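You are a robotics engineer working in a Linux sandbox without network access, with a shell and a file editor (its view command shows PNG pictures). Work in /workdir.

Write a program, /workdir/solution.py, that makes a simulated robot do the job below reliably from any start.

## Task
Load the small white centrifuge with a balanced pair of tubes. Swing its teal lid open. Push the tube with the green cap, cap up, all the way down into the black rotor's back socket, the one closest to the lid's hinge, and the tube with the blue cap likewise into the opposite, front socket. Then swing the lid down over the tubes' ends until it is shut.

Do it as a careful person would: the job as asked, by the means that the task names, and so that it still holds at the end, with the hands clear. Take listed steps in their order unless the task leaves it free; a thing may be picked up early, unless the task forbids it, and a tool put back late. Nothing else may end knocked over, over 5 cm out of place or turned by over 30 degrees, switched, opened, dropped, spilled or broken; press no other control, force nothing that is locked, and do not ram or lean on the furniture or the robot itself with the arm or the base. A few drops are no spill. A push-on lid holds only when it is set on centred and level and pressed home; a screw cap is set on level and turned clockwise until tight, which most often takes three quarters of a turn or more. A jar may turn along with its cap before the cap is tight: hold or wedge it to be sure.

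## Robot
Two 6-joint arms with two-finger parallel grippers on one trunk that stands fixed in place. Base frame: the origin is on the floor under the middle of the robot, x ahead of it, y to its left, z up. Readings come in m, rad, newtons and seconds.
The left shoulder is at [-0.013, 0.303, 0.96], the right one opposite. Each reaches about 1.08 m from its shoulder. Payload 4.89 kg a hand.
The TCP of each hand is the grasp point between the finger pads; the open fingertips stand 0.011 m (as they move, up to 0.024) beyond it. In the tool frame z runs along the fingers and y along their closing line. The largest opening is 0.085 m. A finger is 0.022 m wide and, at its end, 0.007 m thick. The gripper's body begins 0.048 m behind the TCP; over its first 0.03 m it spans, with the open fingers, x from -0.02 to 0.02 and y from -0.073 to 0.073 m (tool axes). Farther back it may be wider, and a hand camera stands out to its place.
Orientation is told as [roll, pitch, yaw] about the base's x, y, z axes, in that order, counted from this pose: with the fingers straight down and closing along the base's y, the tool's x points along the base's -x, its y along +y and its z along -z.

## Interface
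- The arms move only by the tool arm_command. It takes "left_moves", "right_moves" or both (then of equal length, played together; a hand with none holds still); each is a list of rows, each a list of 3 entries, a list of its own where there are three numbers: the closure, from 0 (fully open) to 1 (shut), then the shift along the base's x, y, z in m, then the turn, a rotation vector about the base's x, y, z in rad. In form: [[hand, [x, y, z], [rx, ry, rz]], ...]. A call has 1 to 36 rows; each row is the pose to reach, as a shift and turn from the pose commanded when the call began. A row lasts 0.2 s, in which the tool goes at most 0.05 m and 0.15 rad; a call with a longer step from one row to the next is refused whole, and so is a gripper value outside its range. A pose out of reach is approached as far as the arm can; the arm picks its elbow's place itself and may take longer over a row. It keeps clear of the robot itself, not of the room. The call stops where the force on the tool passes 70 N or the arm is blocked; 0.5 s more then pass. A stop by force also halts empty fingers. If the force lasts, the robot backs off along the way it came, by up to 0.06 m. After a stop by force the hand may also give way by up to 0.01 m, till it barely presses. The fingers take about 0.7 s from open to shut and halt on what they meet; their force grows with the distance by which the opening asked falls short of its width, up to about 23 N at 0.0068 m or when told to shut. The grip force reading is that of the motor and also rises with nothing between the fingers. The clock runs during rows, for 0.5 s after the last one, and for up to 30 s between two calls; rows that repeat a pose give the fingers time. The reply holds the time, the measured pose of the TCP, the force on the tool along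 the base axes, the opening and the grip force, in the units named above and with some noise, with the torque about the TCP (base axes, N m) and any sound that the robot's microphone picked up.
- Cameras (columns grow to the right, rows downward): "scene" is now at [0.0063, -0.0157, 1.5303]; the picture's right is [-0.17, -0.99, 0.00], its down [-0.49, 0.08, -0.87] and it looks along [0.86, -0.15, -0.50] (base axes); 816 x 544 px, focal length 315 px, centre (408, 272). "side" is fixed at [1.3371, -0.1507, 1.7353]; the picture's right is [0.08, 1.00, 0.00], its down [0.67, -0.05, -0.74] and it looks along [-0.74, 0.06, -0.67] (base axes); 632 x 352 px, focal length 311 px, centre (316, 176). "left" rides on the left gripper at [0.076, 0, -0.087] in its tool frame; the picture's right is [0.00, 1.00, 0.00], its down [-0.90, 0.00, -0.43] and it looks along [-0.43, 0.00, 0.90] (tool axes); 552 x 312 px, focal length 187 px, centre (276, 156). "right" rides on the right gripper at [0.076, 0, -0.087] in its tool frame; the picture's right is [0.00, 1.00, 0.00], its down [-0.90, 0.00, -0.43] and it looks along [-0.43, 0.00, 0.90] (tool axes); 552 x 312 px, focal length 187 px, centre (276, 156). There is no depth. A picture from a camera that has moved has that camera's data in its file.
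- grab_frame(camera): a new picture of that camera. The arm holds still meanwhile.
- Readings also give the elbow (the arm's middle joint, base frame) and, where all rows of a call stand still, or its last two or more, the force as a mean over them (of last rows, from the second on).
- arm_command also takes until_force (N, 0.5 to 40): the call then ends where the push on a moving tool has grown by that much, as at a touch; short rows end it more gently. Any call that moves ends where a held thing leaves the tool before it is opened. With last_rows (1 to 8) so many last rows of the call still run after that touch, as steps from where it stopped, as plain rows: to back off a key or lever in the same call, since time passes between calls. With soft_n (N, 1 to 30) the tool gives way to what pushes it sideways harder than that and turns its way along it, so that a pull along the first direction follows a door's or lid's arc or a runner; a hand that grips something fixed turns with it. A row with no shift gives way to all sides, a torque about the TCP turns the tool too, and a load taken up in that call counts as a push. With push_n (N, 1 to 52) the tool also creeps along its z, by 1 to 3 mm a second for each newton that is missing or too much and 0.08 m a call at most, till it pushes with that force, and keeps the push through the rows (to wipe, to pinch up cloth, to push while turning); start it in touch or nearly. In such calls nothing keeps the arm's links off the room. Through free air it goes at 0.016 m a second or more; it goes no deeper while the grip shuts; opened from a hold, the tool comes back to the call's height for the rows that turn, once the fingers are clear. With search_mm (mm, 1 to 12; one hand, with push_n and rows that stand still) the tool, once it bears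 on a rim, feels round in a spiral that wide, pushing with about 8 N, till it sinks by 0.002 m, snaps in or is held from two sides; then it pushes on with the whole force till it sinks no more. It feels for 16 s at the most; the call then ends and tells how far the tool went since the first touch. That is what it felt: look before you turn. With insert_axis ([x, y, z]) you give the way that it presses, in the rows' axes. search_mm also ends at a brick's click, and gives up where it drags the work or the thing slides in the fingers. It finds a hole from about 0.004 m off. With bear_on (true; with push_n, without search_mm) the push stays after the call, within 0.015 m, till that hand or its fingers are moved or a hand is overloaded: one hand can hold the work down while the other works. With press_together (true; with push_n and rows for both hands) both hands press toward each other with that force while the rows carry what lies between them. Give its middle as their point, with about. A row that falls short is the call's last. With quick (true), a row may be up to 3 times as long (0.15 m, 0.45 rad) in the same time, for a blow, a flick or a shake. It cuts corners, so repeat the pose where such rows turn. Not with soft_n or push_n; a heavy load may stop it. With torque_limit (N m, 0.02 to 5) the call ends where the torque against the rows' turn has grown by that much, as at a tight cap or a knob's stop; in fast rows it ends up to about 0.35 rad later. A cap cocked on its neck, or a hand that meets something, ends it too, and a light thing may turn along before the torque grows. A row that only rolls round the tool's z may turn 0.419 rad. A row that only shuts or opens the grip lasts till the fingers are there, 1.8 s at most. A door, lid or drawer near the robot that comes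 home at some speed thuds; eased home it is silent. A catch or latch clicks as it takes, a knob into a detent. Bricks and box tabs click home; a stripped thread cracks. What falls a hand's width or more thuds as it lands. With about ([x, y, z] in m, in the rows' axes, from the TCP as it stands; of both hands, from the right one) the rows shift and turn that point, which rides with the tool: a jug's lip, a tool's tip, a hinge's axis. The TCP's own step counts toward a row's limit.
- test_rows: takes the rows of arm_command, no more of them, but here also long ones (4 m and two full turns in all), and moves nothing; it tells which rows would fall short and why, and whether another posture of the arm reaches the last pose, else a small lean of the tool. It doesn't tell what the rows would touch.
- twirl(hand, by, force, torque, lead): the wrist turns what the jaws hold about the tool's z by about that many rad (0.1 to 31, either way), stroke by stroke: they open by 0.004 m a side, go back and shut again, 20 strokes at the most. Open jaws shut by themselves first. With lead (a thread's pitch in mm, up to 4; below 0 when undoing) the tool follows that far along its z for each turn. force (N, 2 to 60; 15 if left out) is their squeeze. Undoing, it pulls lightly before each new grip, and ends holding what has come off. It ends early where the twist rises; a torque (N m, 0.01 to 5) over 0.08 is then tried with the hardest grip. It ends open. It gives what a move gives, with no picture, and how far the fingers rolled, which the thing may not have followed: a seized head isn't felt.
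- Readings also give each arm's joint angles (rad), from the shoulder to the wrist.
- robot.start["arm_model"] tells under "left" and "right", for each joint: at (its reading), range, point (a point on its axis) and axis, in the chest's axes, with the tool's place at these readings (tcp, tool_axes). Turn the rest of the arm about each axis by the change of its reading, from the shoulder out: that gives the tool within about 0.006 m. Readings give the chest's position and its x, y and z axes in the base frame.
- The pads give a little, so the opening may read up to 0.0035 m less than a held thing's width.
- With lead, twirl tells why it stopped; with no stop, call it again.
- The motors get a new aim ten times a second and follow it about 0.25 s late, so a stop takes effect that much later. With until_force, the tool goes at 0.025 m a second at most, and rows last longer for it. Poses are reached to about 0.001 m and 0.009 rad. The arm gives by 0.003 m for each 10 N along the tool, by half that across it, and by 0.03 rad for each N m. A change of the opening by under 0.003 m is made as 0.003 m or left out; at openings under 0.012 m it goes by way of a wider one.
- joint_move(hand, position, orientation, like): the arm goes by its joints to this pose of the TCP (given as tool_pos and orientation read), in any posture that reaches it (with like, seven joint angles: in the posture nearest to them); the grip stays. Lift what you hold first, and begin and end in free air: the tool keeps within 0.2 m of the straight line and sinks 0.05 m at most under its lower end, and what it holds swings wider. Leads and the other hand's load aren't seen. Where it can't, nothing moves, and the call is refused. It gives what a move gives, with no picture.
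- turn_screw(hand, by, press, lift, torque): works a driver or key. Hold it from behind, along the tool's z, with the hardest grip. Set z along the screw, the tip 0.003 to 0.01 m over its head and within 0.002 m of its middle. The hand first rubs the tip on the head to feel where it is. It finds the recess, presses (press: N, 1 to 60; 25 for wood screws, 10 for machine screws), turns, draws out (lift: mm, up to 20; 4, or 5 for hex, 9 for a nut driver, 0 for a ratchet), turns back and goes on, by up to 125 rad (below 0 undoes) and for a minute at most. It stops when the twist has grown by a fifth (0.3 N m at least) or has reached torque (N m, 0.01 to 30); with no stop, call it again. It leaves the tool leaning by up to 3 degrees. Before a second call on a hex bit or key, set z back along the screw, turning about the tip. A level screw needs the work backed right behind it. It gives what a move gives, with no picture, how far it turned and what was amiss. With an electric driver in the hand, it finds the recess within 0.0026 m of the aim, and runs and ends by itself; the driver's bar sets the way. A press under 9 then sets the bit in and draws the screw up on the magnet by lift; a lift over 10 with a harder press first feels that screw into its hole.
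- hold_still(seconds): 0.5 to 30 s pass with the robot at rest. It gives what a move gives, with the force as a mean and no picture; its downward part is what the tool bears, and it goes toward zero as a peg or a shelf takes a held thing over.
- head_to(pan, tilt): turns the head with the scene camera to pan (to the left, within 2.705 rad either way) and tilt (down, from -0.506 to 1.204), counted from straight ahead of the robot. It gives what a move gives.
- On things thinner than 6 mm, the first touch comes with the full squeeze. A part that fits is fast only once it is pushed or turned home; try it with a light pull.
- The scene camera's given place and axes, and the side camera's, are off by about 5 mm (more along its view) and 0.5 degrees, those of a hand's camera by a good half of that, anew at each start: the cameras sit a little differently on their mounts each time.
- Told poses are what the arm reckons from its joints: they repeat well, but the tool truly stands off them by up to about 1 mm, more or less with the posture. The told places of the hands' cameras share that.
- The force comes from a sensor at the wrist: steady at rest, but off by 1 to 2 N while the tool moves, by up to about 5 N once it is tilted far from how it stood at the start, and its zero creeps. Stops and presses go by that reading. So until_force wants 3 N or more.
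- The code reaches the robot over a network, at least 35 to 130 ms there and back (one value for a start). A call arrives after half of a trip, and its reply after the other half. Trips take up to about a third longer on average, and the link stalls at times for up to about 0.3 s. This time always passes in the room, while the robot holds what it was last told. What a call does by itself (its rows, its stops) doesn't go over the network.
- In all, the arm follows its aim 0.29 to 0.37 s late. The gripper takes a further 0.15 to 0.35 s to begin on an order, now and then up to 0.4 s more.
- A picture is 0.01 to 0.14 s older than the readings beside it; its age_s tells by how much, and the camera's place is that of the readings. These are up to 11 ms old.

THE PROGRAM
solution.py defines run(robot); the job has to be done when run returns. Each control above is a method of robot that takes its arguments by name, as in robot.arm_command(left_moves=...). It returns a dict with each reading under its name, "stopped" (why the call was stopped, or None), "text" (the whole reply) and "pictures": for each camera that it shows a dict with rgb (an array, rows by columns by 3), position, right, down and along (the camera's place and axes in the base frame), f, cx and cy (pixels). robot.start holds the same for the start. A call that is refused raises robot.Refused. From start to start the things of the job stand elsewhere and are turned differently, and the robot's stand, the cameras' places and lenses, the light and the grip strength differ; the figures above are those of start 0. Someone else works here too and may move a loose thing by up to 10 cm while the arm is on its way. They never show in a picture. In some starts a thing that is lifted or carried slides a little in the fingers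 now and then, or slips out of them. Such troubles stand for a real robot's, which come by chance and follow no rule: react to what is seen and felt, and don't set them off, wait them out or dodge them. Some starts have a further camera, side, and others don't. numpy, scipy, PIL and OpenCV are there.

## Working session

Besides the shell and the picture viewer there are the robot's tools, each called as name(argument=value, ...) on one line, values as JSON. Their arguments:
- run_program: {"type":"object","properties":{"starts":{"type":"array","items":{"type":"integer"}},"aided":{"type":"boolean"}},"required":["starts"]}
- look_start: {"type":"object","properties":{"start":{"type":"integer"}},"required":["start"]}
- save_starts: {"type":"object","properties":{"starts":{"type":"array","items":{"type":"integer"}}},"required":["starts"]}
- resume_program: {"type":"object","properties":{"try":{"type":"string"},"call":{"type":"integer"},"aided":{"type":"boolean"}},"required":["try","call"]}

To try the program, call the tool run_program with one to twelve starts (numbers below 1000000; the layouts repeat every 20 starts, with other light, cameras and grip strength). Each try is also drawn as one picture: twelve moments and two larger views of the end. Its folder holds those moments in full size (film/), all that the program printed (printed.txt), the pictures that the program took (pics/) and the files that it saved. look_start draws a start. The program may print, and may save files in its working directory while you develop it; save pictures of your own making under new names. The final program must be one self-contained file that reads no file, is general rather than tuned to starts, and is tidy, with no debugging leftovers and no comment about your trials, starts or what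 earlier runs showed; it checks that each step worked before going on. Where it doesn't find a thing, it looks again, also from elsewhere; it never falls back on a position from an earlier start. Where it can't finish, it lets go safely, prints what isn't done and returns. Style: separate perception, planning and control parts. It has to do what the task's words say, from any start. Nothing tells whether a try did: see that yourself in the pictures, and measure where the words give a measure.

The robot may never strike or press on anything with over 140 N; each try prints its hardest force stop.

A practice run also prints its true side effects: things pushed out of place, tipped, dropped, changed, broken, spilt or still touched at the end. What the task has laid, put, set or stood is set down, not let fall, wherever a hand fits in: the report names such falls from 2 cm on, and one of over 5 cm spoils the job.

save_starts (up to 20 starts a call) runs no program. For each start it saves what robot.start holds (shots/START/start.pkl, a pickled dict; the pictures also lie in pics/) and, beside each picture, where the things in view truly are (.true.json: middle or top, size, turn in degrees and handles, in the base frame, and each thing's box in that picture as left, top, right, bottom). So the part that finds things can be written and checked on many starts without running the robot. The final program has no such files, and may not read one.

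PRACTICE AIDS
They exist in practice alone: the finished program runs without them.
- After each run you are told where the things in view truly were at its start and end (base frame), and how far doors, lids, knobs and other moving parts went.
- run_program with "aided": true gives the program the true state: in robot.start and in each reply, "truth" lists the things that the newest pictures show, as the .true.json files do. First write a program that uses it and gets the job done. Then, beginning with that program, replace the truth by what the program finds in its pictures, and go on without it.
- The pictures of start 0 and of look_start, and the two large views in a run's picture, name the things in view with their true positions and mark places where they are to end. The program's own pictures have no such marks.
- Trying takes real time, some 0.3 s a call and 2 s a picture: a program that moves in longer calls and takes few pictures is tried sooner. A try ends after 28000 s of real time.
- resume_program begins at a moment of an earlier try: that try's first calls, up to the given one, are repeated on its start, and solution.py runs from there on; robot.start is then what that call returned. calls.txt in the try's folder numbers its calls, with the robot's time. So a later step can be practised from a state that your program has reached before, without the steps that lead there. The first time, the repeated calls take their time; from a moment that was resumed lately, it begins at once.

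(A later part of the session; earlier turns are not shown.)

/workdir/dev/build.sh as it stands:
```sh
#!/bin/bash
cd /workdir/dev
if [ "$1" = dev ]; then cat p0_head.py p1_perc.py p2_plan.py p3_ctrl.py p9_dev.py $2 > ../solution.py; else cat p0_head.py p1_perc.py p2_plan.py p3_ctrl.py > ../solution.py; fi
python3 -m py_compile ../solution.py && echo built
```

```bash
cd /workdir/dev; cat p2_plan.py p9_dev.py
```

```text
# ======================================================================================
# Planning
# ======================================================================================

FINGERS_DOWN = np.diag([-1.0, 1.0, -1.0])
LEAST_ELBOW_BEND = 0.35
BAR_DEPTH = 0.005
WIDEST_SWING = deg(88)
CARRY_CLEARANCE = 0.035


@dataclass
class Pose:
    position: np.ndarray
    rotation: np.ndarray

    def shifted(self, shift):
        return Pose(self.position + shift, self.rotation)

    def backed(self, distance):
        return self.shifted(-distance * self.rotation[:, 2])


def tool(tilt=0.0, yaw=0.0, roll=0.0):
    """Fingers tilted from straight down toward a heading, and rolled about their own axis."""
    return turn(Z, yaw) @ turn(Y, -tilt) @ FINGERS_DOWN @ turn(Z, roll)


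class Chain:
    """One arm's kinematics, to tell which poses it reaches with some bend left in the elbow."""

    def __init__(self, start, hand):
        model = start["arm_model"][hand]
        chest, origin = np.array(start["chest axes"]), np.array(start["chest position"])
        self.joints = np.linalg.norm(model["axis"], axis=1) > 0.5
        self.rest = np.array(model["at"])[self.joints]
        self.axes = unit(np.array(model["axis"])[self.joints] @ chest)
        self.points = np.array(model["point"])[self.joints] @ chest + origin
        self.tool = Pose(np.array(model["tcp"]) @ chest + origin, (np.array(model["tool_axes"]) @ chest).T)
        self.low, self.high = (np.array(model["range"])[self.joints] + [0.05, -0.05]).T
        self.low[2] = LEAST_ELBOW_BEND

    def forward(self, angles):
        rotation, shift, points, axes = np.eye(3), np.zeros(3), [], []
        for point, axis, angle in zip(self.points, self.axes, angles - self.rest):
            points.append(rotation @ point + shift)
            axes.append(rotation @ axis)
            rotation = rotation @ turn(axis, angle)
            shift = points[-1] - rotation @ point
        pose = Pose(rotation @ self.tool.position + shift, rotation @ self.tool.rotation)
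        return pose, np.array(points), np.array(axes)

    def solve(self, goal):
        """Joint angles for a pose, in the posture that the arm starts in; None if out of reach."""
        angles = self.rest.copy()
        for _ in range(60):
            pose, points, axes = self.forward(angles)
            miss = np.r_[goal.position - pose.position, 0.3 * turn_between(pose.rotation, goal.rotation)]
            if np.linalg.norm(miss) < 2e-4:
                return angles
            slopes = np.hstack([np.cross(axes, pose.position - points), 0.3 * axes]).T
            step = slopes.T @ np.linalg.solve(slopes @ slopes.T + 1e-4 * np.eye(6), miss)
            angles = np.clip(angles + step * min(1, 0.3 / np.abs(step).max()), self.low, self.high)
        return None

    def reaches(self, *poses):
        return all(self.solve(pose) is not None for pose in poses)


class Planner:
    """Tool poses for one arm at the centrifuge."""

    def __init__(self, chain, hinge):
        self.chain = chain
        self.hinge = hinge

    @property
    def yaw(self):
        return self.hinge[3]

    @property
    def side(self):
        """1 if the arm comes from the centrifuge's right, -1 if from its left."""
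        return 1 if (self.hinge[:3] - self.chain.points[0]) @ heading(self.yaw + np.pi / 2) > 0 else -1

    def point(self, local):
        return place(local, self.hinge)

    def local(self, point):
        return (point - self.hinge[:3]) @ turn(Z, self.yaw)

    def level(self, local_height):
        return self.hinge[2] + local_height

    def bar(self, angle):
        return self.point(turn(Y, angle) @ (-HANDLE_REACH * X))

    def handle_grip(self, angle):
        """The jaws round the handle's bar. The hand stays nearly level, so the bar turns in them."""
        dip = np.interp(angle, [0, deg(75)], deg([30, 3]))
        level = tool(np.pi / 2, self.side * deg(15), self.side * np.pi / 2)
        return Pose(self.bar(angle), turn(Z, self.yaw) @ turn(Y, dip) @ level).backed(BAR_DEPTH)

    def angle_at(self, pose):
        """The lid's angle when a hand at this pose holds the bar."""
        local = self.local(pose.backed(-BAR_DEPTH).position)
        return np.arctan2(local[2], -local[0])

    def widest_swing(self):
        angles = np.arange(WIDEST_SWING, 0, -deg(1))
        return next((angle for angle in angles if self.chain.reaches(self.handle_grip(angle))), 0.0)

    def handle_lookouts(self):
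        """Views from three sides, which also bring out the error of the camera's mount."""
        views = ((35, -80, 0.11), (12, 0, 0.15), (35, 80, 0.11))
        return [Pose(self.bar(0), tool(deg(tilt), self.yaw, self.side * deg(roll))).backed(distance)
                for tilt, roll, distance in views]

    def least_tilt(self, position, first):
        """The tilt of the fingers, from a first choice on, with which the arm gets to a position."""
        for tilt in np.arange(first, deg(41), deg(2.5)):
            if self.chain.reaches(Pose(position, tool(tilt, self.yaw))):
                return tilt
        raise Unfinished("the rotor is out of reach")

    def rotor_lookouts(self):
        above = self.point(ROTOR_CENTRE + [-0.04, 0, 0.14])
        tilt = self.least_tilt(above, deg(12.5))
        poses = [Pose(above, tool(tilt, self.yaw, self.side * deg(roll))) for roll in (75, -75, 0)]
        return poses + [Pose(above + 0.03 * heading(self.yaw) - 0.02 * Z, tool(deg(30), self.yaw))]

    def sockets(self, rotor):
        """The mouths of the socket closest to the hinge and of the opposite one."""
        out = SOCKET_ORBIT * heading(self.yaw + wrap(rotor[3] - self.yaw, np.pi / 2))
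        return rotor[:3] + out, rotor[:3] - out

    def over(self, point):
        """Where the hand is when a tube hangs over a point, clear of the housing."""
        return np.r_[point[:2], self.level(HOUSING_TOP) + CAP_TO_FOOT + CARRY_CLEARANCE]

    def socket_hover(self, mouth):
        return Pose(self.over(mouth), tool(self.least_tilt(self.over(mouth), deg(15)), self.yaw))

    def gate(self, rotation):
        """A pose in front of the housing, from which the ways to the rotor and the bench are free."""
        return Pose(self.point([LID_FRONT - 0.1, 0, 0.15]), rotation)

    def carry(self, start, hover):
        """Straight up out of the rack, up to the housing's height in front of it, then over it."""
        lifted = start.shifted(0.08 * Z)
        local = self.local(lifted.position)
        local[0] = max(local[0], min(local[0] + 0.1, LID_FRONT - 0.08))
        midway = turn(turn_between(start.rotation, hover.rotation), 0.5) @ start.rotation
        return [lifted, Pose(self.over(self.point(local)), midway), hover]

    def bench_lookouts(self):
        spots = [(-0.55, 0), (-0.68, 0), (-0.55, -0.25), (-0.55, 0.25)]
        return [self.point([x, y, BENCH_TOP + CAP_TO_FOOT]) for x, y in spots]




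# ---- development wrapper
import pickle as _pickle, inspect as _inspect, time as _time
_real_run = run
class _Proxy:
    def __init__(s, robot):
        s._r = robot; s.Refused = robot.Refused; s.rec = []; s.last = robot.start
        s.start = {k: v for k, v in robot.start.items() if k != "truth"}
        s.rec.append(dict(name="start", stack=[], kw={}, reply=robot.start))
    def __getattr__(s, name):
        f = getattr(s._r, name)
        def call(**kw):
            st = [fr.function for fr in _inspect.stack(0)[1:]]
            st = st[:st.index("run")] if "run" in st else st
            if _HOOK: _HOOK(s, name, kw, st)
            r = f(**kw); s.last = r
            s.rec.append(dict(name=name, stack=st[::-1], kw=kw, reply=r))
            return {k: v for k, v in r.items() if k != "truth"}
        return call
_HOOK = None
_P = None
def _spy(name):
    f = globals()[name]
    def g(*a, **k):
        t = _time.process_time(); r = f(*a, **k)
        _P.rec.append(dict(name="spy", fn=name, args=[x for x in a if isinstance(x, (str, np.ndarray, float))], out=(vars(r) if hasattr(r, "__dict__") else r), dt=_time.process_time() - t))
        return r
    globals()[name] = g
for _n in [n for n in ("spot_lid", "fit_shut_lid", "lid_angle", "fit_rotor", "fit_upright_cap", "fit_tube", "locate_tube") if n in globals()]: _spy(_n)
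def run(robot):
    global _P
    _P = _Proxy(robot)
    try:
        _real_run(_P)
    finally:
        _pickle.dump(_P.rec, open("rec.pkl", "wb"))
```

```bash
cd /workdir/dev; cat p3_ctrl.py
```

```text
# ======================================================================================
# Control
# ======================================================================================

class Slipped(Exception):
    """What the jaws held has left them."""


class Arm:
    """One arm with its gripper and its camera."""

    def __init__(self, robot, hand):
        self.robot, self.hand = robot, hand
        self.readings = robot.start
        self.mount = Mount()
        self.closure = float(np.clip(1 - self.gap / JAW_SPAN, 0, 1))

    @property
    def pose(self):
        rotation = Rotation.from_euler("xyz", self.readings[f"{self.hand}_orientation"]).as_matrix()
        return Pose(np.array(self.readings[f"{self.hand}_tool_pos"]), rotation @ FINGERS_DOWN)

    @property
    def force(self):
        return np.array(self.readings[f"{self.hand}_force"])

    @property
    def gap(self):
        return self.readings[f"{self.hand}_gripper_width"]

    def play(self, origin, poses, **options):
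        """Send poses as rows that count from an origin. Returns why the arm stopped, or None."""
        for first in range(0, len(poses), 36):
            batch = poses[first:first + 36]
            rows = [[self.closure, (pose.position - origin.position).tolist(),
                     turn_between(origin.rotation, pose.rotation).tolist()] for pose in batch]
            self.readings = self.robot.arm_command(**{f"{self.hand}_moves": rows}, **options)
            if self.readings["stopped"]:
                return self.readings["stopped"]
            origin = batch[-1]
        return None

    def steps(self, goals, stride):
        poses = [self.pose]
        for goal in goals:
            last = poses[-1]
            shift, twist = goal.position - last.position, turn_between(last.rotation, goal.rotation)
            count = int(max(np.linalg.norm(shift) / stride, np.linalg.norm(twist) / 0.13)) + 1
            poses += [Pose(last.position + shift * k / count, turn(twist, k / count) @ last.rotation)
                      for k in range(1, count + 1)]
        return poses[1:] + poses[-1:]

    def move(self, *goals, stride=0.04):
        """Go through free air by way of some poses."""
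        stopped = self.play(self.pose, self.steps(goals, stride))
        if stopped and "left the tool" in stopped:
            raise Slipped
        if np.linalg.norm(self.pose.position - goals[-1].position) > 0.01:
            raise Unfinished(f"the {self.hand} arm didn't get where it was sent ({stopped})")

    def feel(self, goal, force):
        """Go slowly to a pose, or until something pushes back. Returns whether it did."""
        stopped = self.play(self.pose, self.steps([goal], 0.005), until_force=force)
        if stopped and "left the tool" in stopped:
            raise Slipped
        return bool(stopped)

    def jaws(self, gap):
        self.closure = float(1 - gap / JAW_SPAN)
        self.play(self.pose, [self.pose] * 2)

    def look(self):
        picture = self.robot.grab_frame(camera=self.hand)["pictures"][self.hand]
        return View(picture, self.mount, self.gap)

    def look_from(self, *goals):
        self.move(*goals)
        return self.look()


class Job:
    """The steps of the job, each with its check."""

    def __init__(self, robot):
        self.robot = robot
        self.arm = self.plan = self.rotor = None
        self.lid = 0.0
        self.left_to_do = ["open the lid", "load the green tube", "load the blue tube", "shut the lid"]

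    def do(self):
        self.find_centrifuge()
        self.open_lid()
        self.left_to_do.pop(0)
        self.find_rotor()
        for colour, mouth in zip(("green", "blue"), self.plan.sockets(self.rotor)):
            self.load(colour, mouth)
            self.left_to_do.pop(0)
        self.shut_lid()
        self.left_to_do.pop(0)
        self.withdraw()

    def head_view(self, pan, tilt):
        self.robot.head_to(pan=float(pan), tilt=float(tilt))
        return View(self.robot.grab_frame(camera="scene")["pictures"]["scene"])

    # ---- the centrifuge and its lid

    def find_centrifuge(self):
        arms = {hand: Arm(self.robot, hand) for hand in ("left", "right")}
        hinge = spot_lid(View(self.robot.start["pictures"]["scene"]))
        for pan, tilt in ((0, 0.65), (-0.5, 0.65), (0.5, 0.65), (0, 0.9), (0, 0.4)):
            if hinge is None:
                hinge = spot_lid(self.head_view(pan, tilt))
        if hinge is None:
            raise Unfinished("the centrifuge wasn't found")
        worker, idler = ("right", "left") if hinge[1] < 0 else ("left", "right")
        aside = Chain(self.robot.start, idler).points[0] + [0.27, 0, 0.44]
        arms[idler].move(Pose(aside, FINGERS_DOWN))
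        self.arm, self.plan = arms[worker], Planner(Chain(self.robot.start, worker), hinge)

        for rise in (0, 0.03, 0.06):
            views = [self.arm.look_from(pose.shifted(rise * Z)) for pose in self.plan.handle_lookouts()]
            found = fit_shut_lid(views, self.plan.hinge)
            if found:
                self.plan.hinge = found.pose
                views.append(self.arm.look_from(self.plan.handle_grip(0).backed(0.08)))
                found = fit_shut_lid(views, found.pose) or found
                found.calibrate(self.arm.mount)
                self.plan.hinge = found.pose
                return
        raise Unfinished("the lid's handle wasn't found")

    def holds_bar(self):
        return 0.006 < self.arm.gap < 0.014

    def take_handle(self):
        grip = self.plan.handle_grip(self.lid)
        self.arm.jaws(self.handle_gap())
        self.arm.move(grip.backed(0.04))
        self.arm.feel(grip, 8)
        self.arm.jaws(0)
        return self.holds_bar()

    def handle_gap(self):
        """With the lid up, the lower finger has only the slot between bar and lid to open into."""
        return np.interp(self.lid, deg([0, 40]), [0.034, 0.024])

    def leave_handle(self):
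        self.arm.jaws(self.handle_gap())
        self.arm.move(self.arm.pose.backed(0.09), stride=0.02)

    def swing_by(self, change):
        """Lead the held handle along a piece of its arc, and give way to any pull across the arc."""
        along = unit(self.plan.bar(self.lid + 1e-3) - self.plan.bar(self.lid))
        across = self.arm.force - along * (self.arm.force @ along)
        give = 0.0002 * max(np.linalg.norm(across) - 4, 0) * unit(across + 1e-9)
        poses = [self.plan.handle_grip(self.lid + change * share).shifted(give * share)
                 for share in (1 / 3, 2 / 3, 1)]
        stopped = self.arm.play(self.plan.handle_grip(self.lid), poses)
        self.lid += change
        return not stopped and self.holds_bar()

    def swing_to(self, goal):
        """Swing the held lid, in short pieces near the catch. Returns whether the grip lasted."""
        while abs(goal - self.lid) > 1e-4:
            piece = deg(2.5) if self.lid < deg(7) else deg(7)
            if not self.swing_by(np.clip(goal - self.lid, -piece, piece)):
                return False
        return True

    def press_home(self):
        """Ease the lid down through its catch until it bears on the housing."""
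        while self.arm.force[2] < 55 and self.lid > -deg(5):
            if self.plan.angle_at(self.arm.pose) < deg(0.8) and self.arm.force[2] > 10:
                return
            if not self.swing_by(-deg(0.7)):
                return

    def check_lid(self):
        """Look at how far the lid stands open. The hand's own reckoning is kept where the two agree."""
        self.lid = max(self.lid, 0)
        seen = lid_angle([self.arm.look()], self.plan.hinge, self.lid)
        if seen is None:
            seen = lid_angle([self.head_view(np.arctan2(*self.plan.hinge[1::-1]), 0.5)], self.plan.hinge, self.lid)
        if seen is None:
            raise Unfinished("the lid can't be seen")
        if abs(seen - self.lid) > deg(2):
            self.lid = max(seen, 0)
        return seen

    def face_handle(self):
        """Back away to where the lid can't be, then come up to the handle."""
        near = self.plan.handle_grip(self.lid).backed(0.09)
        if np.linalg.norm(near.position - self.arm.pose.position) > 0.04:
            self.arm.move(self.plan.gate(self.arm.pose.rotation), self.plan.gate(near.rotation), near)

    def open_lid(self):
        goal = self.plan.widest_swing()
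        for _ in range(4):
            self.face_handle()
            if self.take_handle():
                self.swing_to(goal)
                self.lid = self.plan.angle_at(self.arm.pose)
            self.leave_handle()
            if self.check_lid() > goal - deg(5):
                return
        raise Unfinished("the lid doesn't stay open")

    def shut_lid(self):
        for _ in range(4):
            self.face_handle()
            self.check_lid()
            self.face_handle()
            if self.take_handle():
                if self.swing_to(min(self.lid, deg(2))):
                    self.press_home()
                self.lid = self.plan.angle_at(self.arm.pose)
            self.leave_handle()
            if self.check_lid() < deg(0.8):
                return
        raise Unfinished("the lid doesn't shut")

    # ---- the rotor and the tubes

    def find_rotor(self):
        lookouts = self.plan.rotor_lookouts()
        self.arm.move(self.plan.gate(self.arm.pose.rotation).shifted(0.1 * Z))
        self.arm.jaws(JAW_SPAN)
        guess = np.r_[self.plan.point(ROTOR_CENTRE), self.plan.yaw, 0]
        for rise in (0, 0.03, 0.06):
            views = [self.arm.look_from(pose.backed(rise)) for pose in lookouts]
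            found = fit_rotor(views, guess)
            if found:
                found.calibrate(self.arm.mount)
                self.rotor = found.pose
                return
        raise Unfinished("the rotor's sockets weren't found")

    def find_tube(self, colour):
        level = self.plan.level(BENCH_TOP + CAP_TO_FOOT)
        upright = tool(0, self.plan.yaw)
        self.arm.move(self.plan.gate(self.arm.pose.rotation), self.plan.gate(upright))
        for spot in self.plan.bench_lookouts():
            view = self.arm.look_from(Pose(spot + 0.3 * Z, upright))
            places = [view.on_level(pixel, level) for pixel in spot_caps(view, colour, (level - 0.02, level + 0.02))]
            for rough in sorted(places, key=lambda point: rack_direction(view, point) is None):
                near = self.arm.look_from(Pose(rough + 0.15 * Z, upright))
                cap = fit_upright_cap([view, near], colour, rough)
                if cap is not None and rack_direction(near, cap) is not None:
                    return cap, near
        raise Unfinished(f"the {colour} tube wasn't found")

    def pick(self, colour, hover):
        cap, first = self.find_tube(colour)
        inward = rack_direction(first, cap)
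        rotation = turn(Z, np.arctan2(inward[1], inward[0]) - self.plan.yaw) @ hover.rotation
        self.arm.jaws(0.042)
        views = [first]
        for height in (0.10, 0.05):
            views.append(self.arm.look_from(Pose(cap + height * Z, rotation)))
            cap = fit_upright_cap(views, colour, cap)
            if cap is None:
                return False
        if self.arm.feel(Pose(cap, rotation), 5):
            return False
        self.arm.jaws(0)
        return abs(self.arm.gap - 2 * CAP_RADIUS) < 0.004

    def insert(self, mouth, hover):
        seated = Pose(mouth + (CAP_TO_FOOT - SOCKET_DEPTH) * Z, hover.rotation)
        for dx, dy in ((0, 0), (3, 0), (-3, 0), (0, 3), (0, -3), (6, 0), (-6, 0)):
            aim = seated.shifted(turn(Z, self.plan.yaw) @ [dx, dy, 0] / 1000)
            self.arm.move(aim.shifted((SOCKET_DEPTH + 0.03) * Z), stride=0.02)
            self.arm.feel(aim.shifted(-0.012 * Z), 6)
            if self.arm.pose.position[2] - seated.position[2] < SOCKET_DEPTH - 0.008:
                self.arm.feel(aim.shifted(-0.012 * Z), 12)
                return True
        return False

    def is_seated(self, colour, mouth):
        goal = mouth + (CAP_TO_FOOT - SOCKET_DEPTH) * Z
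        views = [self.arm.look(), self.arm.look_from(self.plan.rotor_lookouts()[2])]
        cap = fit_upright_cap(views, colour, goal)
        return cap is not None and np.linalg.norm((cap - goal)[:2]) < 0.009 and abs(cap[2] - goal[2]) < 0.005

    def load(self, colour, mouth):
        hover = self.plan.socket_hover(mouth)
        for _ in range(3):
            if not self.pick(colour, hover):
                self.arm.jaws(0.042)
                self.arm.move(self.arm.pose.shifted(0.15 * Z))
                continue
            self.arm.move(*self.plan.carry(self.arm.pose, hover))
            if not self.insert(mouth, hover):
                raise Unfinished(f"the {colour} tube doesn't go into its socket")
            self.arm.jaws(0.042)
            self.arm.move(self.arm.pose.shifted(0.04 * Z), hover.shifted(-0.03 * Z), stride=0.02)
            self.arm.jaws(JAW_SPAN)
            if self.is_seated(colour, mouth):
                return
        raise Unfinished(f"the {colour} tube couldn't be loaded")

    def withdraw(self):
        self.arm.move(self.arm.pose.shifted(0.15 * Z))


def run(robot):
    job = Job(robot)
    try:
        job.do()
    except (Unfinished, Slipped, robot.Refused) as trouble:
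        print(f"Stopped: {trouble!r}. Not done: {', '.join(job.left_to_do)}.")
```

```bash
cd /workdir/dev; ./build.sh dev; ls /workdir/runs; cat pk.py
```

```text
built
002_start2
003_start0
003_start17
004_start1
004_start10
004_start11
004_start12
004_start13
004_start3
004_start4
004_start5
004_start6
004_start7
004_start8
004_start9
import sys,pickle,glob
from PIL import Image, ImageDraw
import numpy as np
# pk.py out cols scale crop(x0,y0,x1,y1|-) files
out,cols,sc,crop=sys.argv[1],int(sys.argv[2]),float(sys.argv[3]),sys.argv[4]; fs=sys.argv[5:]
ims=[]
for f in fs:
    if f.endswith('.pkl'):
        r=pickle.load(open(f,'rb')); im=Image.fromarray(list(r['pictures'].values())[0]['rgb'])
    else: im=Image.open(f).convert('RGB')
    if crop!='-': im=im.crop(tuple(map(int,crop.split(','))))
    ims.append(im)
W=int(ims[0].width*sc);H=int(ims[0].height*sc)
M=Image.new('RGB',(W*cols,H*((len(ims)+cols-1)//cols)))
for i,(im,f) in enumerate(zip(ims,fs)):
    k=min(W/im.width,H/im.height); im=im.resize((int(im.width*k),int(im.height*k)),Image.BICUBIC)
    ImageDraw.Draw(im).text((3,3),f.replace('/workdir/','').replace('runs/','').replace('../','')[-40:],fill=(255,0,255))
    M.paste(im,((i%cols)*W,(i//cols)*H))
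M.save(out)
```

run_program(starts=[0,14], aided=true)

```text
start 0: the program ran to its end; ended at 112 s after 67 calls; force stops 0; side effects: tube is still touched; picture: runs/005_start0/film.png
truly, at the start (base frame, m): centrifuge lid middle [0.935, -0.15, 0.957], turned to -0.0 degrees (shut 0.0, open 95.0); suspension tube middle [0.594, -0.19, 0.787], turned 180.0 degrees; suspension tube middle [0.594, -0.07, 0.787], turned 180.0 degrees
truly, at the end (base frame, m): centrifuge lid middle [1.071, -0.15, 1.115], turned to 81.5 degrees (shut 0.0, open 95.0); suspension tube middle [0.992, -0.161, 0.892], turned 101.0 degrees; centrifuge back socket top [0.991, -0.162, 0.85], turned -101.0 degrees; suspension tube middle [0.594, -0.07, 0.787], turned 180.0 degrees; centrifuge rotor middle [0.93, -0.15, 0.851], turned to -10.6 degrees (shut 0.0, open 360.0); centrifuge timer dial middle [0.727, -0.22, 0.826], turned to 0.0 degrees (shut 0.0, open 120.0); centrifuge start key middle [0.714, -0.09, 0.802], slid to -0.0 (shut 0.0, open 0.003); mortar middle [0.75, -0.43, 0.785], turned 180.0 degrees; suspension tube middle [0.594, -0.15, 0.787], turned 162.0 degrees; suspension tube middle [0.594, -0.11, 0.787], turned -170.0 degrees; spin rack middle [0.594, -0.13, 0.76], turned -90.0 degrees
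truly, parts that move: centrifuge lid turns from 0 (shut) to 95 (open) degrees: -0 at the start, -0 to 81.5 on the way, 81.5 at the end; centrifuge timer dial turns from 0 (shut) to 120 (open) degrees: 0 at the start, 0 to 0 on the way, 0 at the end; centrifuge start key slides from 0 (shut) to 3 (open) mm: -0 at the start, -0 to -0 on the way, -0 at the end; planetary mill timer dial turns from 0 (shut) to 120 (open) degrees: 0 at the start, 0 to 0 on the way, 0 at the end; centrifuge rotor turns from 0 (shut) to 360 (open) degrees: 0 at the start, -10.6 to 0 on the way, -10.6 at the end; milling pedestal second drawer slides from 0 (shut) to 330 (open) mm: 0 at the start, 0 to 0 on the way, 0 at the end
Stopped: Unfinished("the green tube doesn't go into its socket"). Not done: load the green tube, load the blue tube, shut the lid.

start 14: the program ran to its end; ended at 145 s after 89 calls; force stops 0; side effects: none; picture: runs/005_start14/film.png
truly, at the start (base frame, m): centrifuge lid middle [0.885, -0.15, 0.957], turned to -0.0 degrees (shut 0.0, open 95.0); suspension tube middle [0.346, -0.19, 0.787], turned -180.0 degrees; suspension tube middle [0.346, -0.07, 0.787], turned -180.0 degrees
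truly, at the end (base frame, m): centrifuge lid middle [1.038, -0.15, 1.117], turned to 87.4 degrees (shut 0.0, open 95.0); suspension tube middle [0.941, -0.149, 0.892], turned 89.0 degrees; centrifuge back socket top [0.942, -0.149, 0.85], turned -89.0 degrees; suspension tube middle [0.82, -0.149, 0.892], turned -90.0 degrees; centrifuge power switch middle [0.8, 0.019, 0.795], turned to -7.0 degrees (shut -7.0, open 7.0); planetary mill timer dial middle [0.617, 0.24, 0.833], turned to 0.0 degrees (shut 0.0, open 120.0); planetary mill lid middle [0.829, 0.38, 0.98], turned to -0.0 degrees (shut 0.0, open 88.0); centrifuge start key middle [0.664, -0.09, 0.802], slid to -0.0 (shut 0.0, open 0.003); centrifuge rotor middle [0.88, -0.15, 0.851], turned to 0.7 degrees (shut 0.0, open 360.0); centrifuge timer dial middle [0.677, -0.22, 0.826], turned to 0.0 degrees (shut 0.0, open 120.0); planetary mill start key middle [0.604, 0.37, 0.808], slid to -0.0 (shut 0.0, open 0.003); grinding ball middle [0.447, 0.168, 0.754], turned 180.0 degrees
truly, parts that move: centrifuge lid turns from 0 (shut) to 95 (open) degrees: -0 at the start, -0 to 87.4 on the way, 87.4 at the end; centrifuge timer dial turns from 0 (shut) to 120 (open) degrees: 0 at the start, 0 to 0 on the way, 0 at the end; centrifuge start key slides from 0 (shut) to 3 (open) mm: -0 at the start, -0 to -0 on the way, -0 at the end; planetary mill timer dial turns from 0 (shut) to 120 (open) degrees: 0 at the start, 0 to 0 on the way, 0 at the end; centrifuge rotor turns from 0 (shut) to 360 (open) degrees: 0 at the start, 0 to 0.7 on the way, 0.7 at the end; milling pedestal second drawer slides from 0 (shut) to 330 (open) mm: 0 at the start, 0 to 0 on the way, 0 at the end; planetary mill lid turns from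 0 (shut) to 88 (open) degrees: -0 at the start, -0 to -0 on the way, -0 at the end; planetary mill start key slides from 0 (shut) to 3 (open) mm: -0 at the start, -0 to -0 on the way, -0 at the end
Stopped: Unfinished("the right arm didn't get where it was sent (None)"). Not done: load the blue tube, shut the lid.
```

```bash
cd /workdir/dev; cat > rs.py <<'EOF'
import sys,pickle,numpy as np
np.set_printoptions(precision=4,suppress=True,linewidth=200)
def load(d): return pickle.load(open(d+'/rec.pkl','rb'))
def main(d,lo=0,hi=10**6):
    rec=load(d)
    hand=None
    n=0
    for i,e in enumerate(rec):
        if e['name']!='spy' and e['name']!='start': n+=1
        if not lo<=n<=hi: continue
        if e['name']=='spy':
            o=e['out']
            if isinstance(o,dict): o=(o['pose'],np.round(o['support'],2),o['mount_error']*1000)
            print('      spy',e['fn'],[a for a in e['args'] if isinstance(a,str)],o,'dt %.1f'%e['dt']); continue
        r=e['reply']
        if e['name']=='start': continue
        k=e['kw']; h='left' if 'left_moves' in k or k.get('camera')=='left' else 'right'
        rows=k.get(h+'_moves')
        if e['name']=='grab_frame':
            print(n,'  look',k['camera'],'/'.join(e['stack'][1:-1])); continue
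        if h+'_tool_pos' not in r: print(n,e['name'],k); continue
        print(n,'%.0f'%r['clock'],'/'.join(e['stack'][1:-1])[-50:],h[0],len(rows) if rows else '',np.array(r[h+'_tool_pos']),'F',np.round(r[h+'_force'],1),'w %.4f'%r[h+'_gripper_width'],(r['stopped'] or '')[:60],r.get('heard',''))
if __name__=='__main__': main(sys.argv[1],*map(int,sys.argv[2:]))
EOF
python3 rs.py ../runs/005_start0
```

```text
      spy spot_lid [] [ 1.0947 -0.1604  0.9496 -0.0117  0.    ] dt 0.0
1 3 find_centrifuge/move l 11 [0.3296 0.4198 1.4   ] F [ 0.3 -0.4  0.1] w 0.0853  
2 6 find_centrifuge/look_from/move r 14 [ 0.6891 -0.1558  1.0392] F [ 1.3 -0.2 -0.2] w 0.0853  
3   look right find_centrifuge/look_from
4 10 find_centrifuge/look_from/move r 13 [ 0.7204 -0.1565  1.0968] F [ 0.9 -0.3 -0.1] w 0.0853  
5   look right find_centrifuge/look_from
6 13 find_centrifuge/look_from/move r 13 [ 0.6881 -0.1551  1.0404] F [ 1.6  0.5 -0.1] w 0.0853  
7   look right find_centrifuge/look_from
      spy fit_shut_lid [] (array([ 1.0945, -0.1521,  0.9567, -0.0062,  0.    ]), array([1., 1.]), array([ 1.2059, -1.3855, -0.7995, -0.5759, -0.2358,  1.1604])) dt 0.1
8 15 find_centrifuge/look_from/move r 6 [ 0.6802 -0.1718  0.997 ] F [ 1.7  1.1 -0.8] w 0.0853  
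9   look right find_centrifuge/look_from
      spy fit_shut_lid [] (array([ 1.0962, -0.1512,  0.9538, -0.0048,  0.    ]), array([0.94, 0.94]), array([ 1.6163, -2.3699,  1.1903,  0.8694,  0.1598,  3.7366])) dt 0.1
10 17 open_lid/take_handle/jaws r 2 [ 0.6802 -0.1718  0.9968] F [ 1.6  0.9 -0.8] w 0.0339  
11 18 open_lid/take_handle/move r 3 [ 0.7153 -0.1603  0.9758] F [ 1.6  0.9 -1. ] w 0.0339  
12 21 open_lid/take_handle/feel r 10 [ 0.749  -0.1515  0.9566] F [ 0.1 -0.6 -0.5] w 0.0339  
13 23 open_lid/take_handle/jaws r 2 [ 0.7495 -0.1516  0.9575] F [3.  1.  2.7] w 0.0096  
14 24 open_lid/swing_to/swing_by r 3 [ 0.7496 -0.1517  0.9719] F [ 1.1  0.6 -2.1] w 0.0096  
15 25 open_lid/swing_to/swing_by r 3 [ 0.7502 -0.1518  0.9834] F [-0.6  2.  -6.9] w 0.0096  
16 27 open_lid/swing_to/swing_by r 3 [ 0.7516 -0.1514  0.9993] F [-2.  -0.9 -7.3] w 0.0096  
17 28 open_lid/swing_to/swing_by r 3 [ 0.7588 -0.1516  1.0408] F [-4.6  0.1 -6.5] w 0.0096  
18 29 open_lid/swing_to/swing_by r 3 [ 0.7716 -0.1516  1.0803] F [-4.3  1.5 -6.2] w 0.0096  
19 31 open_lid/swing_to/swing_by r 3 [ 0.7895 -0.1515  1.1191] F [-2.5  0.5 -5.9] w 0.0096  
20 32 open_lid/swing_to/swing_by r 3 [ 0.8112 -0.1517  1.1539] F [-2.8  1.1 -5.2] w 0.0096  
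21 33 open_lid/swing_to/swing_by r 3 [ 0.8375 -0.1516  1.1862] F [-2.6  2.  -5.3] w 0.0096  
22 34 open_lid/swing_to/swing_by r 3 [ 0.8678 -0.1514  1.215 ] F [-2.8  2.  -5.6] w 0.0096  
23 36 open_lid/swing_to/swing_by r 3 [ 0.9017 -0.1515  1.2404] F [-1.4  3.  -5.2] w 0.0096  
24 37 open_lid/swing_to/swing_by r 3 [ 0.9382 -0.1514  1.261 ] F [-2.3  3.7 -5. ] w 0.0096  
25 38 open_lid/swing_to/swing_by r 3 [ 0.9763 -0.1517  1.2771] F [-2.   2.7 -4.7] w 0.0096  
26 40 open_lid/swing_to/swing_by r 3 [ 1.0161 -0.1516  1.2885] F [-2.2  3.3 -4.3] w 0.0096  
27 41 open_lid/swing_to/swing_by r 3 [ 1.0435 -0.1513  1.2937] F [-2.2  3.  -3.2] w 0.0096  
28 42 open_lid/leave_handle/jaws r 2 [ 1.0447 -0.1519  1.2935] F [ 1.5  1.5 -0.8] w 0.0244  
29 44 open_lid/leave_handle/move r 6 [ 0.9574 -0.1762  1.2978] F [ 2.6  2.1 -0.6] w 0.0244  
30   look right open_lid/check_lid
      spy lid_angle [] 1.4859457575212864 dt 0.1
31 47 find_rotor/move r 9 [ 0.6847 -0.1493  1.203 ] F [ 1.9  2.7 -1.1] w 0.0244  
32 49 find_rotor/jaws r 2 [ 0.6841 -0.1492  1.2032] F [ 1.8  2.2 -0.7] w 0.0853  
33 52 find_rotor/look_from/move r 12 [ 0.8913 -0.1502  1.0266] F [ 0.1  0.  -0.4] w 0.0853  
34   look right find_rotor/look_from
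35 57 find_rotor/look_from/move r 22 [ 0.8911 -0.1499  1.0272] F [ 0.3 -0.1 -0.4] w 0.0853  
36   look right find_rotor/look_from
37 60 find_rotor/look_from/move r 12 [ 0.8911 -0.1499  1.0269] F [ 0.9  0.1 -0.7] w 0.0853  
38   look right find_rotor/look_from
39 62 find_rotor/look_from/move r 4 [ 0.922  -0.1511  1.0068] F [ 0.8  0.4 -0.2] w 0.0853  
40   look right find_rotor/look_from
      spy fit_rotor [] (array([ 0.9302, -0.1498,  0.8871, -0.0045,  0.    ]), array([0.98]), array([ 1.7349, -2.4725,  1.0315,  1.55  ,  1.1247,  4.0005])) dt 0.3
41 65 load/pick/find_tube/move r 13 [ 0.6835 -0.1493  1.1041] F [-0.8 -0.4 -0.4] w 0.0853  
42 67 load/pick/find_tube/look_from/move r 5 [ 0.5469 -0.148   1.1144] F [ 0.8 -0.9 -0.4] w 0.0853  
43   look right load/pick/find_tube/look_from
44 69 load/pick/find_tube/look_from/move r 6 [ 0.5937 -0.1899  0.9648] F [ 0.1 -0.7  0. ] w 0.0853  
45   look right load/pick/find_tube/look_from
      spy fit_upright_cap ['green'] [ 0.5954 -0.1897  0.8165] dt 0.0
46 71 load/pick/jaws r 2 [ 0.5936 -0.1898  0.9649] F [ 0.6 -0.7  0.1] w 0.0423  
47 74 load/pick/look_from/move r 14 [ 0.5957 -0.1895  0.9162] F [ 0. -1. -1.] w 0.0423  
48   look right load/pick/look_from
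      spy fit_upright_cap ['green'] [ 0.5931 -0.1894  0.8221] dt 0.0
49 76 load/pick/look_from/move r 3 [ 0.5922 -0.1898  0.8722] F [ 0.3 -0.8 -0.5] w 0.0423  
50   look right load/pick/look_from
      spy fit_upright_cap ['green'] [ 0.593  -0.189   0.8218] dt 0.0
51 79 load/pick/feel r 12 [ 0.5933 -0.1892  0.8217] F [-0.7 -0.6 -0.8] w 0.0423  
52 80 load/pick/jaws r 2 [ 0.5934 -0.1892  0.8218] F [-0.4 -1.   0.1] w 0.0220  
53 85 load/move r 17 [ 0.9924 -0.15    1.0551] F [ 0.2  0.7 -0.7] w 0.0220  
54 86 load/insert/move r 5 [ 0.9925 -0.15    0.9949] F [ 2.  -0.2 -0.2] w 0.0220  
55 89 load/insert/feel r 18 [ 0.9925 -0.1504  0.9594] F [ 0.9 -0.5  0.7] w 0.0000 stopped in row 10 (right hand): the force on the tool change 
56 90 load/insert/move r 3 [ 0.9946 -0.1496  0.9956] F [ 0.9  0.  -1.2] w 0.0000  
57 93 load/insert/feel r 18 [ 0.9953 -0.1494  0.9593] F [0.9 0.2 1.3] w 0.0000 stopped in row 10 (right hand): the force on the tool change 
58 94 load/insert/move r 3 [ 0.9887 -0.1503  0.9947] F [ 0.9  0.4 -1.4] w 0.0000  
59 97 load/insert/feel r 18 [ 0.9891 -0.1499  0.9594] F [0.8 0.5 0.5] w 0.0000 stopped in row 10 (right hand): the force on the tool change 
60 98 load/insert/move r 3 [ 0.9917 -0.1475  0.9952] F [ 1.5 -0.1 -1. ] w 0.0000  
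61 100 load/insert/feel r 18 [ 0.9918 -0.1476  0.9595] F [ 1.7 -0.1  0.5] w 0.0000 stopped in row 10 (right hand): the force on the tool change 
62 102 load/insert/move r 3 [ 0.9925 -0.153   0.9947] F [ 1.4 -0.1 -1.2] w 0.0000  
63 104 load/insert/feel r 18 [ 0.9924 -0.1527  0.9597] F [ 1.4 -0.5  1. ] w 0.0000 stopped in row 10 (right hand): the force on the tool change 
64 106 load/insert/move r 3 [ 0.9979 -0.1511  0.9942] F [1.5 0.1 0. ] w 0.0000  
65 108 load/insert/feel r 18 [ 0.998  -0.1503  0.959 ] F [ 1.8 -0.1  0.3] w 0.0000 stopped in row 10 (right hand): the force on the tool change 
66 110 load/insert/move r 3 [ 0.9867 -0.1502  0.9947] F [ 1.9  0.5 -0.5] w 0.0000  
67 112 load/insert/feel r 18 [ 0.9863 -0.1499  0.9595] F [1.5 0.3 0.9] w 0.0000 stopped in row 10 (right hand): the force on the tool change 
```

View /workdir/runs/005_start0/film.png

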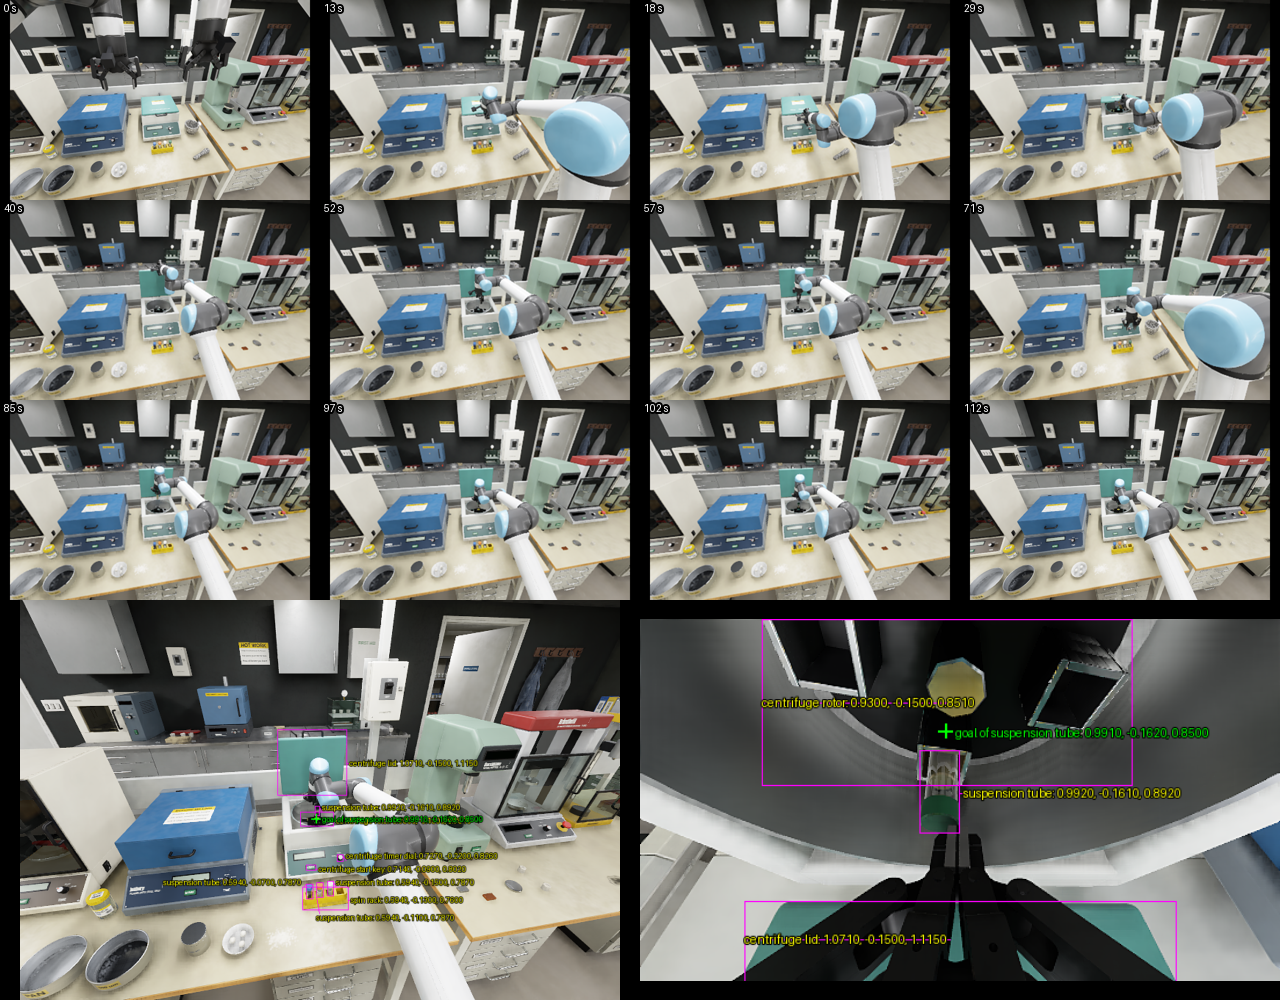

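```bash
cd /workdir/dev; python3 - <<'EOF'
from rs import *
rec=[e for e in load('../runs/005_start0') if e['name']!='spy']
for n in (53,54,55):
    r=rec[n]['reply']; print(n,r['text'][:900]); print([k for k in r]); print([(t['name'],t.get('middle')) for t in r.get('truth',[]) if 'tube' in t['name']] if isinstance(r.get('truth'),list) else r.get('truth'))
EOF
python3 rs.py ../runs/005_start14 30
```

```text
53 clock: 84.6
left_tool_pos: [0.3293, 0.4199, 1.4]
left_orientation: [0.0, 0.0, 0.0]
left_force: [0.5, 0.4, -0.1]
left_ft_torque: [-0.05, 0.1, 0.01]
left_gripper_width: 0.0853
left_gripper_force: 0.0
left_joint angles: [-0.52, -0.335, 0.0, 1.108, 0.773, 1.571, -0.52]
left_elbow: [-0.0579, 0.3441, 1.3609]
right_tool_pos: [0.9924, -0.15, 1.0551]
right_orientation: [-0.002, -0.52, -0.007]
right_force: [0.2, 0.7, -0.7]
right_ft_torque: [-0.11, 0.1, -0.04]
right_gripper_width: 0.022
right_gripper_force: 22.8
right_joint angles: [0.164, 1.054, 0.0, 0.4, 1.967, 1.656, 0.148]
right_elbow: [0.423, -0.352, 1.17]
right joints allow a turn about the tool's z of: [2.793, -3.142]
chest position: [-0.0001, 0.0001, 0.9599]
chest axes: [[1.0, 0.0001, 0.0001], [-0.0001, 1.0, -0.0001], [-0.0001, 0.0001, 1.0]]
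head pan, tilt: [-0.169, 0.52]
['stopped', 'text', 'clock', 'left_tool_pos', 'left_orientation', 'left_force', 'left_ft_torque', 'left_gripper_width', 'left_gripper_force', 'left_joint angles', 'left_elbow', 'right_tool_pos', 'right_orientation', 'right_force', 'right_ft_torque', 'right_gripper_width', 'right_gripper_force', 'right_joint angles', 'right_elbow', "right joints allow a turn about the tool's z of", 'chest position', 'chest axes', 'head pan, tilt', 'truth', 'pictures']
[('suspension tube', None), ('suspension tube', None)]
54 clock: 86.3
left_tool_pos: [0.3294, 0.4198, 1.4]
left_orientation: [0.0, 0.0, -0.001]
left_force: [0.4, 0.2, -0.2]
left_ft_torque: [-0.03, 0.06, 0.01]
left_gripper_width: 0.0853
left_gripper_force: 0.1
left_joint angles: [-0.52, -0.335, 0.0, 1.108, 0.773, 1.571, -0.52]
left_elbow: [-0.0579, 0.3441, 1.3609]
right_tool_pos: [0.9925, -0.15, 0.9949]
right_orientation: [-0.002, -0.518, -0.005]
right_force: [2.0, -0.2, -0.2]
right_ft_torque: [0.02, 0.35, 0.02]
right_gripper_width: 0.022
right_gripper_force: 22.2
right_joint angles: [0.164, 1.044, 0.0, 0.572, 2.129, 1.656, 0.148]
right_elbow: [0.421, -0.353, 1.174]
right joints allow a turn about the tool's z of: [2.793, -3.142]
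chest position: [-0.0001, -0.0, 0.9599]
chest axes: [[1.0, 0.0, 0.0], [0.0, 1.0, 0.0], [0.0, 0.0, 1.0]]
head pan, tilt: [-0.169, 0.52]
['stopped', 'text', 'clock', 'left_tool_pos', 'left_orientation', 'left_force', 'left_ft_torque', 'left_gripper_width', 'left_gripper_force', 'left_joint angles', 'left_elbow', 'right_tool_pos', 'right_orientation', 'right_force', 'right_ft_torque', 'right_gripper_width', 'right_gripper_force', 'right_joint angles', 'right_elbow', "right joints allow a turn about the tool's z of", 'chest position', 'chest axes', 'head pan, tilt', 'truth', 'pictures']
[('suspension tube', None), ('suspension tube', None)]
55 clock: 88.8
left_tool_pos: [0.3293, 0.4199, 1.4]
left_orientation: [0.0, 0.0, -0.001]
left_force: [1.1, -0.1, -0.6]
left_ft_torque: [0.03, 0.15, 0.0]
left_gripper_width: 0.0853
left_gripper_force: 0.1
left_joint angles: [-0.52, -0.335, 0.0, 1.108, 0.773, 1.571, -0.52]
left_elbow: [-0.0579, 0.3441, 1.3609]
right_tool_pos: [0.9925, -0.1504, 0.9594]
right_orientation: [-0.003, -0.527, -0.005]
right_force: [0.9, -0.5, 0.7]
right_ft_torque: [0.05, 0.21, 0.05]
right_gripper_width: 0.0
right_gripper_force: 17.6
right_joint angles: [0.166, 1.052, 0.0, 0.651, 2.224, 1.66, 0.147]
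right_elbow: [0.423, -0.3519, 1.1711]
right joints allow a turn about the tool's z of: [2.793, -3.142]
chest position: [-0.0001, -0.0, 0.9599]
chest axes: [[1.0, 0.0, 0.0], [0.0, 1.0, 0.0], [0.0, 0.0, 1.0]]
head pan, tilt: [-0.169, 0.52]
stopped in row 10 (right hand): the force on the tool changed by as much as was asked
['stopped', 'text', 'clock', 'left_tool_pos', 'left_orientation', 'left_force', 'left_ft_torque', 'left_gripper_width', 'left_gripper_force', 'left_joint angles', 'left_elbow', 'right_tool_pos', 'right_orientation', 'right_force', 'right_ft_torque', 'right_gripper_width', 'right_gripper_force', 'right_joint angles', 'right_elbow', "right joints allow a turn about the tool's z of", 'chest position', 'chest axes', 'head pan, tilt', 'stopped in row 10 (right hand)', 'truth', 'pictures']
[('suspension tube', None), ('suspension tube', None), ('suspension tube', None), ('suspension tube', None)]
30 46 open_lid/leave_handle/move r 6 [ 0.9412 -0.1747  1.3023] F [-1.1 -0.1 -0.5] w 0.0239  
31   look right open_lid/check_lid
      spy lid_angle [] 1.6412363564979802 dt 0.1
32 49 find_rotor/move r 10 [ 0.6326 -0.1501  1.2056] F [-1.5 -0.1 -2. ] w 0.0239  
33 51 find_rotor/jaws r 2 [ 0.6327 -0.1502  1.2056] F [-1.8 -0.2 -1.9] w 0.0847  
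34 54 find_rotor/look_from/move r 12 [ 0.8401 -0.1507  1.0288] F [-0.7  0.2 -0.5] w 0.0847  
35   look right find_rotor/look_from
36 60 find_rotor/look_from/move r 22 [ 0.84   -0.1507  1.0293] F [ 0.7  0.4 -0.5] w 0.0847  
37   look right find_rotor/look_from
38 63 find_rotor/look_from/move r 12 [ 0.8401 -0.15    1.0286] F [-0.9  0.  -0.5] w 0.0847  
39   look right find_rotor/look_from
40 64 find_rotor/look_from/move r 4 [ 0.8696 -0.1505  1.0089] F [-0.6  0.6 -1. ] w 0.0847  
41   look right find_rotor/look_from
      spy fit_rotor [] (array([ 0.8795, -0.1502,  0.889 , -0.0036, -0.    ]), array([0.99]), array([-1.2187, -2.9923, -0.8025,  0.5019,  3.3993,  1.9886])) dt 0.3
42 68 load/pick/find_tube/move r 12 [ 0.6333 -0.1501  1.1052] F [-0.6 -0.5 -0.2] w 0.0847  
43 70 load/pick/find_tube/look_from/move r 5 [ 0.4947 -0.1492  1.1169] F [-0.7 -0.7 -0.7] w 0.0847  
44   look right load/pick/find_tube/look_from
45 72 load/pick/find_tube/look_from/move r 7 [ 0.3432 -0.1913  0.9669] F [-0.3  0.1  0.3] w 0.0847  
46   look right load/pick/find_tube/look_from
      spy fit_upright_cap ['green'] [ 0.3445 -0.1895  0.8222] dt 0.0
47 74 load/pick/jaws r 2 [ 0.3432 -0.1912  0.9669] F [-0.5  0.1  0.2] w 0.0422  
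48 77 load/pick/look_from/move r 14 [ 0.3445 -0.1887  0.9221] F [-1.1 -1.1  0.8] w 0.0422  
49   look right load/pick/look_from
      spy fit_upright_cap ['green'] [ 0.3445 -0.1896  0.822 ] dt 0.0
50 79 load/pick/look_from/move r 3 [ 0.3445 -0.1897  0.8727] F [-0.1 -1.   0.1] w 0.0422  
51   look right load/pick/look_from
      spy fit_upright_cap ['green'] [ 0.3444 -0.1894  0.8215] dt 0.0
52 82 load/pick/feel r 12 [ 0.3445 -0.1897  0.8214] F [-0.7 -1.3  0.5] w 0.0422  
53 84 load/pick/jaws r 2 [ 0.3445 -0.1898  0.8215] F [-0.5 -1.3  0.6] w 0.0224  
54 89 load/move r 23 [ 0.9418 -0.1504  1.0555] F [-0.5  0.4 -0.8] w 0.0224  
55 90 load/insert/move r 4 [ 0.9409 -0.1498  0.998 ] F [-0.1  0.5 -0.4] w 0.0224  
56 94 load/insert/feel r 18 [ 0.9415 -0.1504  0.927 ] F [-0.7  0.5  0.7] w 0.0224 stopped in row 17 (right hand): the force on the tool change 
57 96 load/insert/feel r 4 [ 0.9416 -0.1504  0.9269] F [-0.6  0.3  0.6] w 0.0224 stopped in row 4 (right hand): the force on the tool changed 
58 97 load/jaws r 2 [ 0.9415 -0.1503  0.9269] F [-1.1  0.2  0. ] w 0.0414  
59 99 load/move r 7 [ 0.9416 -0.15    1.0266] F [-0.3  0.4 -1.1] w 0.0414  
60 101 load/jaws r 2 [ 0.9416 -0.15    1.0267] F [-0.2  0.3 -1.1] w 0.0847  
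61   look right load/is_seated
62 102 load/is_seated/look_from/move r 4 [ 0.8397 -0.1509  1.0287] F [ 0.2  0.4 -0.3] w 0.0847  
63   look right load/is_seated/look_from
      spy fit_upright_cap ['green'] [ 0.9415 -0.1498  0.9282] dt 0.0
64 105 load/pick/find_tube/move r 9 [ 0.6325 -0.1502  1.1058] F [ 0.3 -0.6 -0.6] w 0.0847  
65 107 load/pick/find_tube/look_from/move r 5 [ 0.4958 -0.1496  1.1166] F [-0.5 -0.9  0.2] w 0.0847  
66   look right load/pick/find_tube/look_from
67 109 load/pick/find_tube/look_from/move r 7 [ 0.3429 -0.0673  0.9671] F [ 0.  -1.6  0. ] w 0.0847  
68   look right load/pick/find_tube/look_from
      spy fit_upright_cap ['blue'] [ 0.3439 -0.0703  0.8248] dt 0.0
69 111 load/pick/jaws r 2 [ 0.3431 -0.0673  0.9671] F [-0.1 -1.6 -0.2] w 0.0426  
70 114 load/pick/look_from/move r 14 [ 0.3439 -0.0704  0.9246] F [-0.3  0.3  0. ] w 0.0426  
71   look right load/pick/look_from
      spy fit_upright_cap ['blue'] [ 0.3442 -0.0696  0.825 ] dt 0.0
72 116 load/pick/look_from/move r 3 [ 0.3443 -0.0702  0.8752] F [-0.6  0.3 -0.7] w 0.0426  
73   look right load/pick/look_from
      spy fit_upright_cap ['blue'] [ 0.3447 -0.069   0.8247] dt 0.0
74 119 load/pick/feel r 12 [ 0.3446 -0.0686  0.8248] F [-0.4  0.1 -0.2] w 0.0426  
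75 120 load/pick/jaws r 2 [ 0.3446 -0.0686  0.8249] F [-0.5  0.3  0.2] w 0.0224  
76 125 load/move r 20 [ 0.8177 -0.1501  1.0556] F [-0.8 -0.2 -1.4] w 0.0224  
77 127 load/insert/move r 4 [ 0.8173 -0.1497  0.9976] F [-0.3 -0.1 -0.8] w 0.0224  
78 131 load/insert/feel r 18 [ 0.8172 -0.1494  0.9302] F [-0.1  0.   0.4] w 0.0224 stopped in row 17 (right hand): the force on the tool change 
79 132 load/insert/feel r 5 [ 0.8172 -0.1499  0.93  ] F [-0.3  0.2  0.7] w 0.0224 stopped in row 4 (right hand): the force on the tool changed 
80 134 load/jaws r 2 [ 0.8172 -0.1501  0.93  ] F [-0.2  0.2 -0.6] w 0.0414  
81 136 load/move r 7 [ 0.8179 -0.1494  1.0268] F [ 0.5  0.4 -1.4] w 0.0414  
82 137 load/jaws r 2 [ 0.8179 -0.1494  1.0267] F [ 0.3  0.4 -1.3] w 0.0847  
83   look right load/is_seated
84 139 load/is_seated/look_from/move r 2 [ 0.8397 -0.1504  1.0284] F [-0.5  0.1 -0.2] w 0.0847  
85   look right load/is_seated/look_from
      spy fit_upright_cap ['blue'] [ 0.8161 -0.1494  0.9381] dt 0.0
86 141 load/pick/find_tube/move r 9 [ 0.6324 -0.15    1.106 ] F [-0.5 -0.5  0. ] w 0.0847  
87 143 load/pick/find_tube/look_from/move r 5 [ 0.4958 -0.1495  1.117 ] F [-0.6 -0.4 -0.2] w 0.0847  
88   look right load/pick/find_tube/look_from
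89 145 load/pick/find_tube/look_from/move r 27 [0.7413 0.0891 1.0652] F [-0.5 -0.6  0.4] w 0.0847  
```

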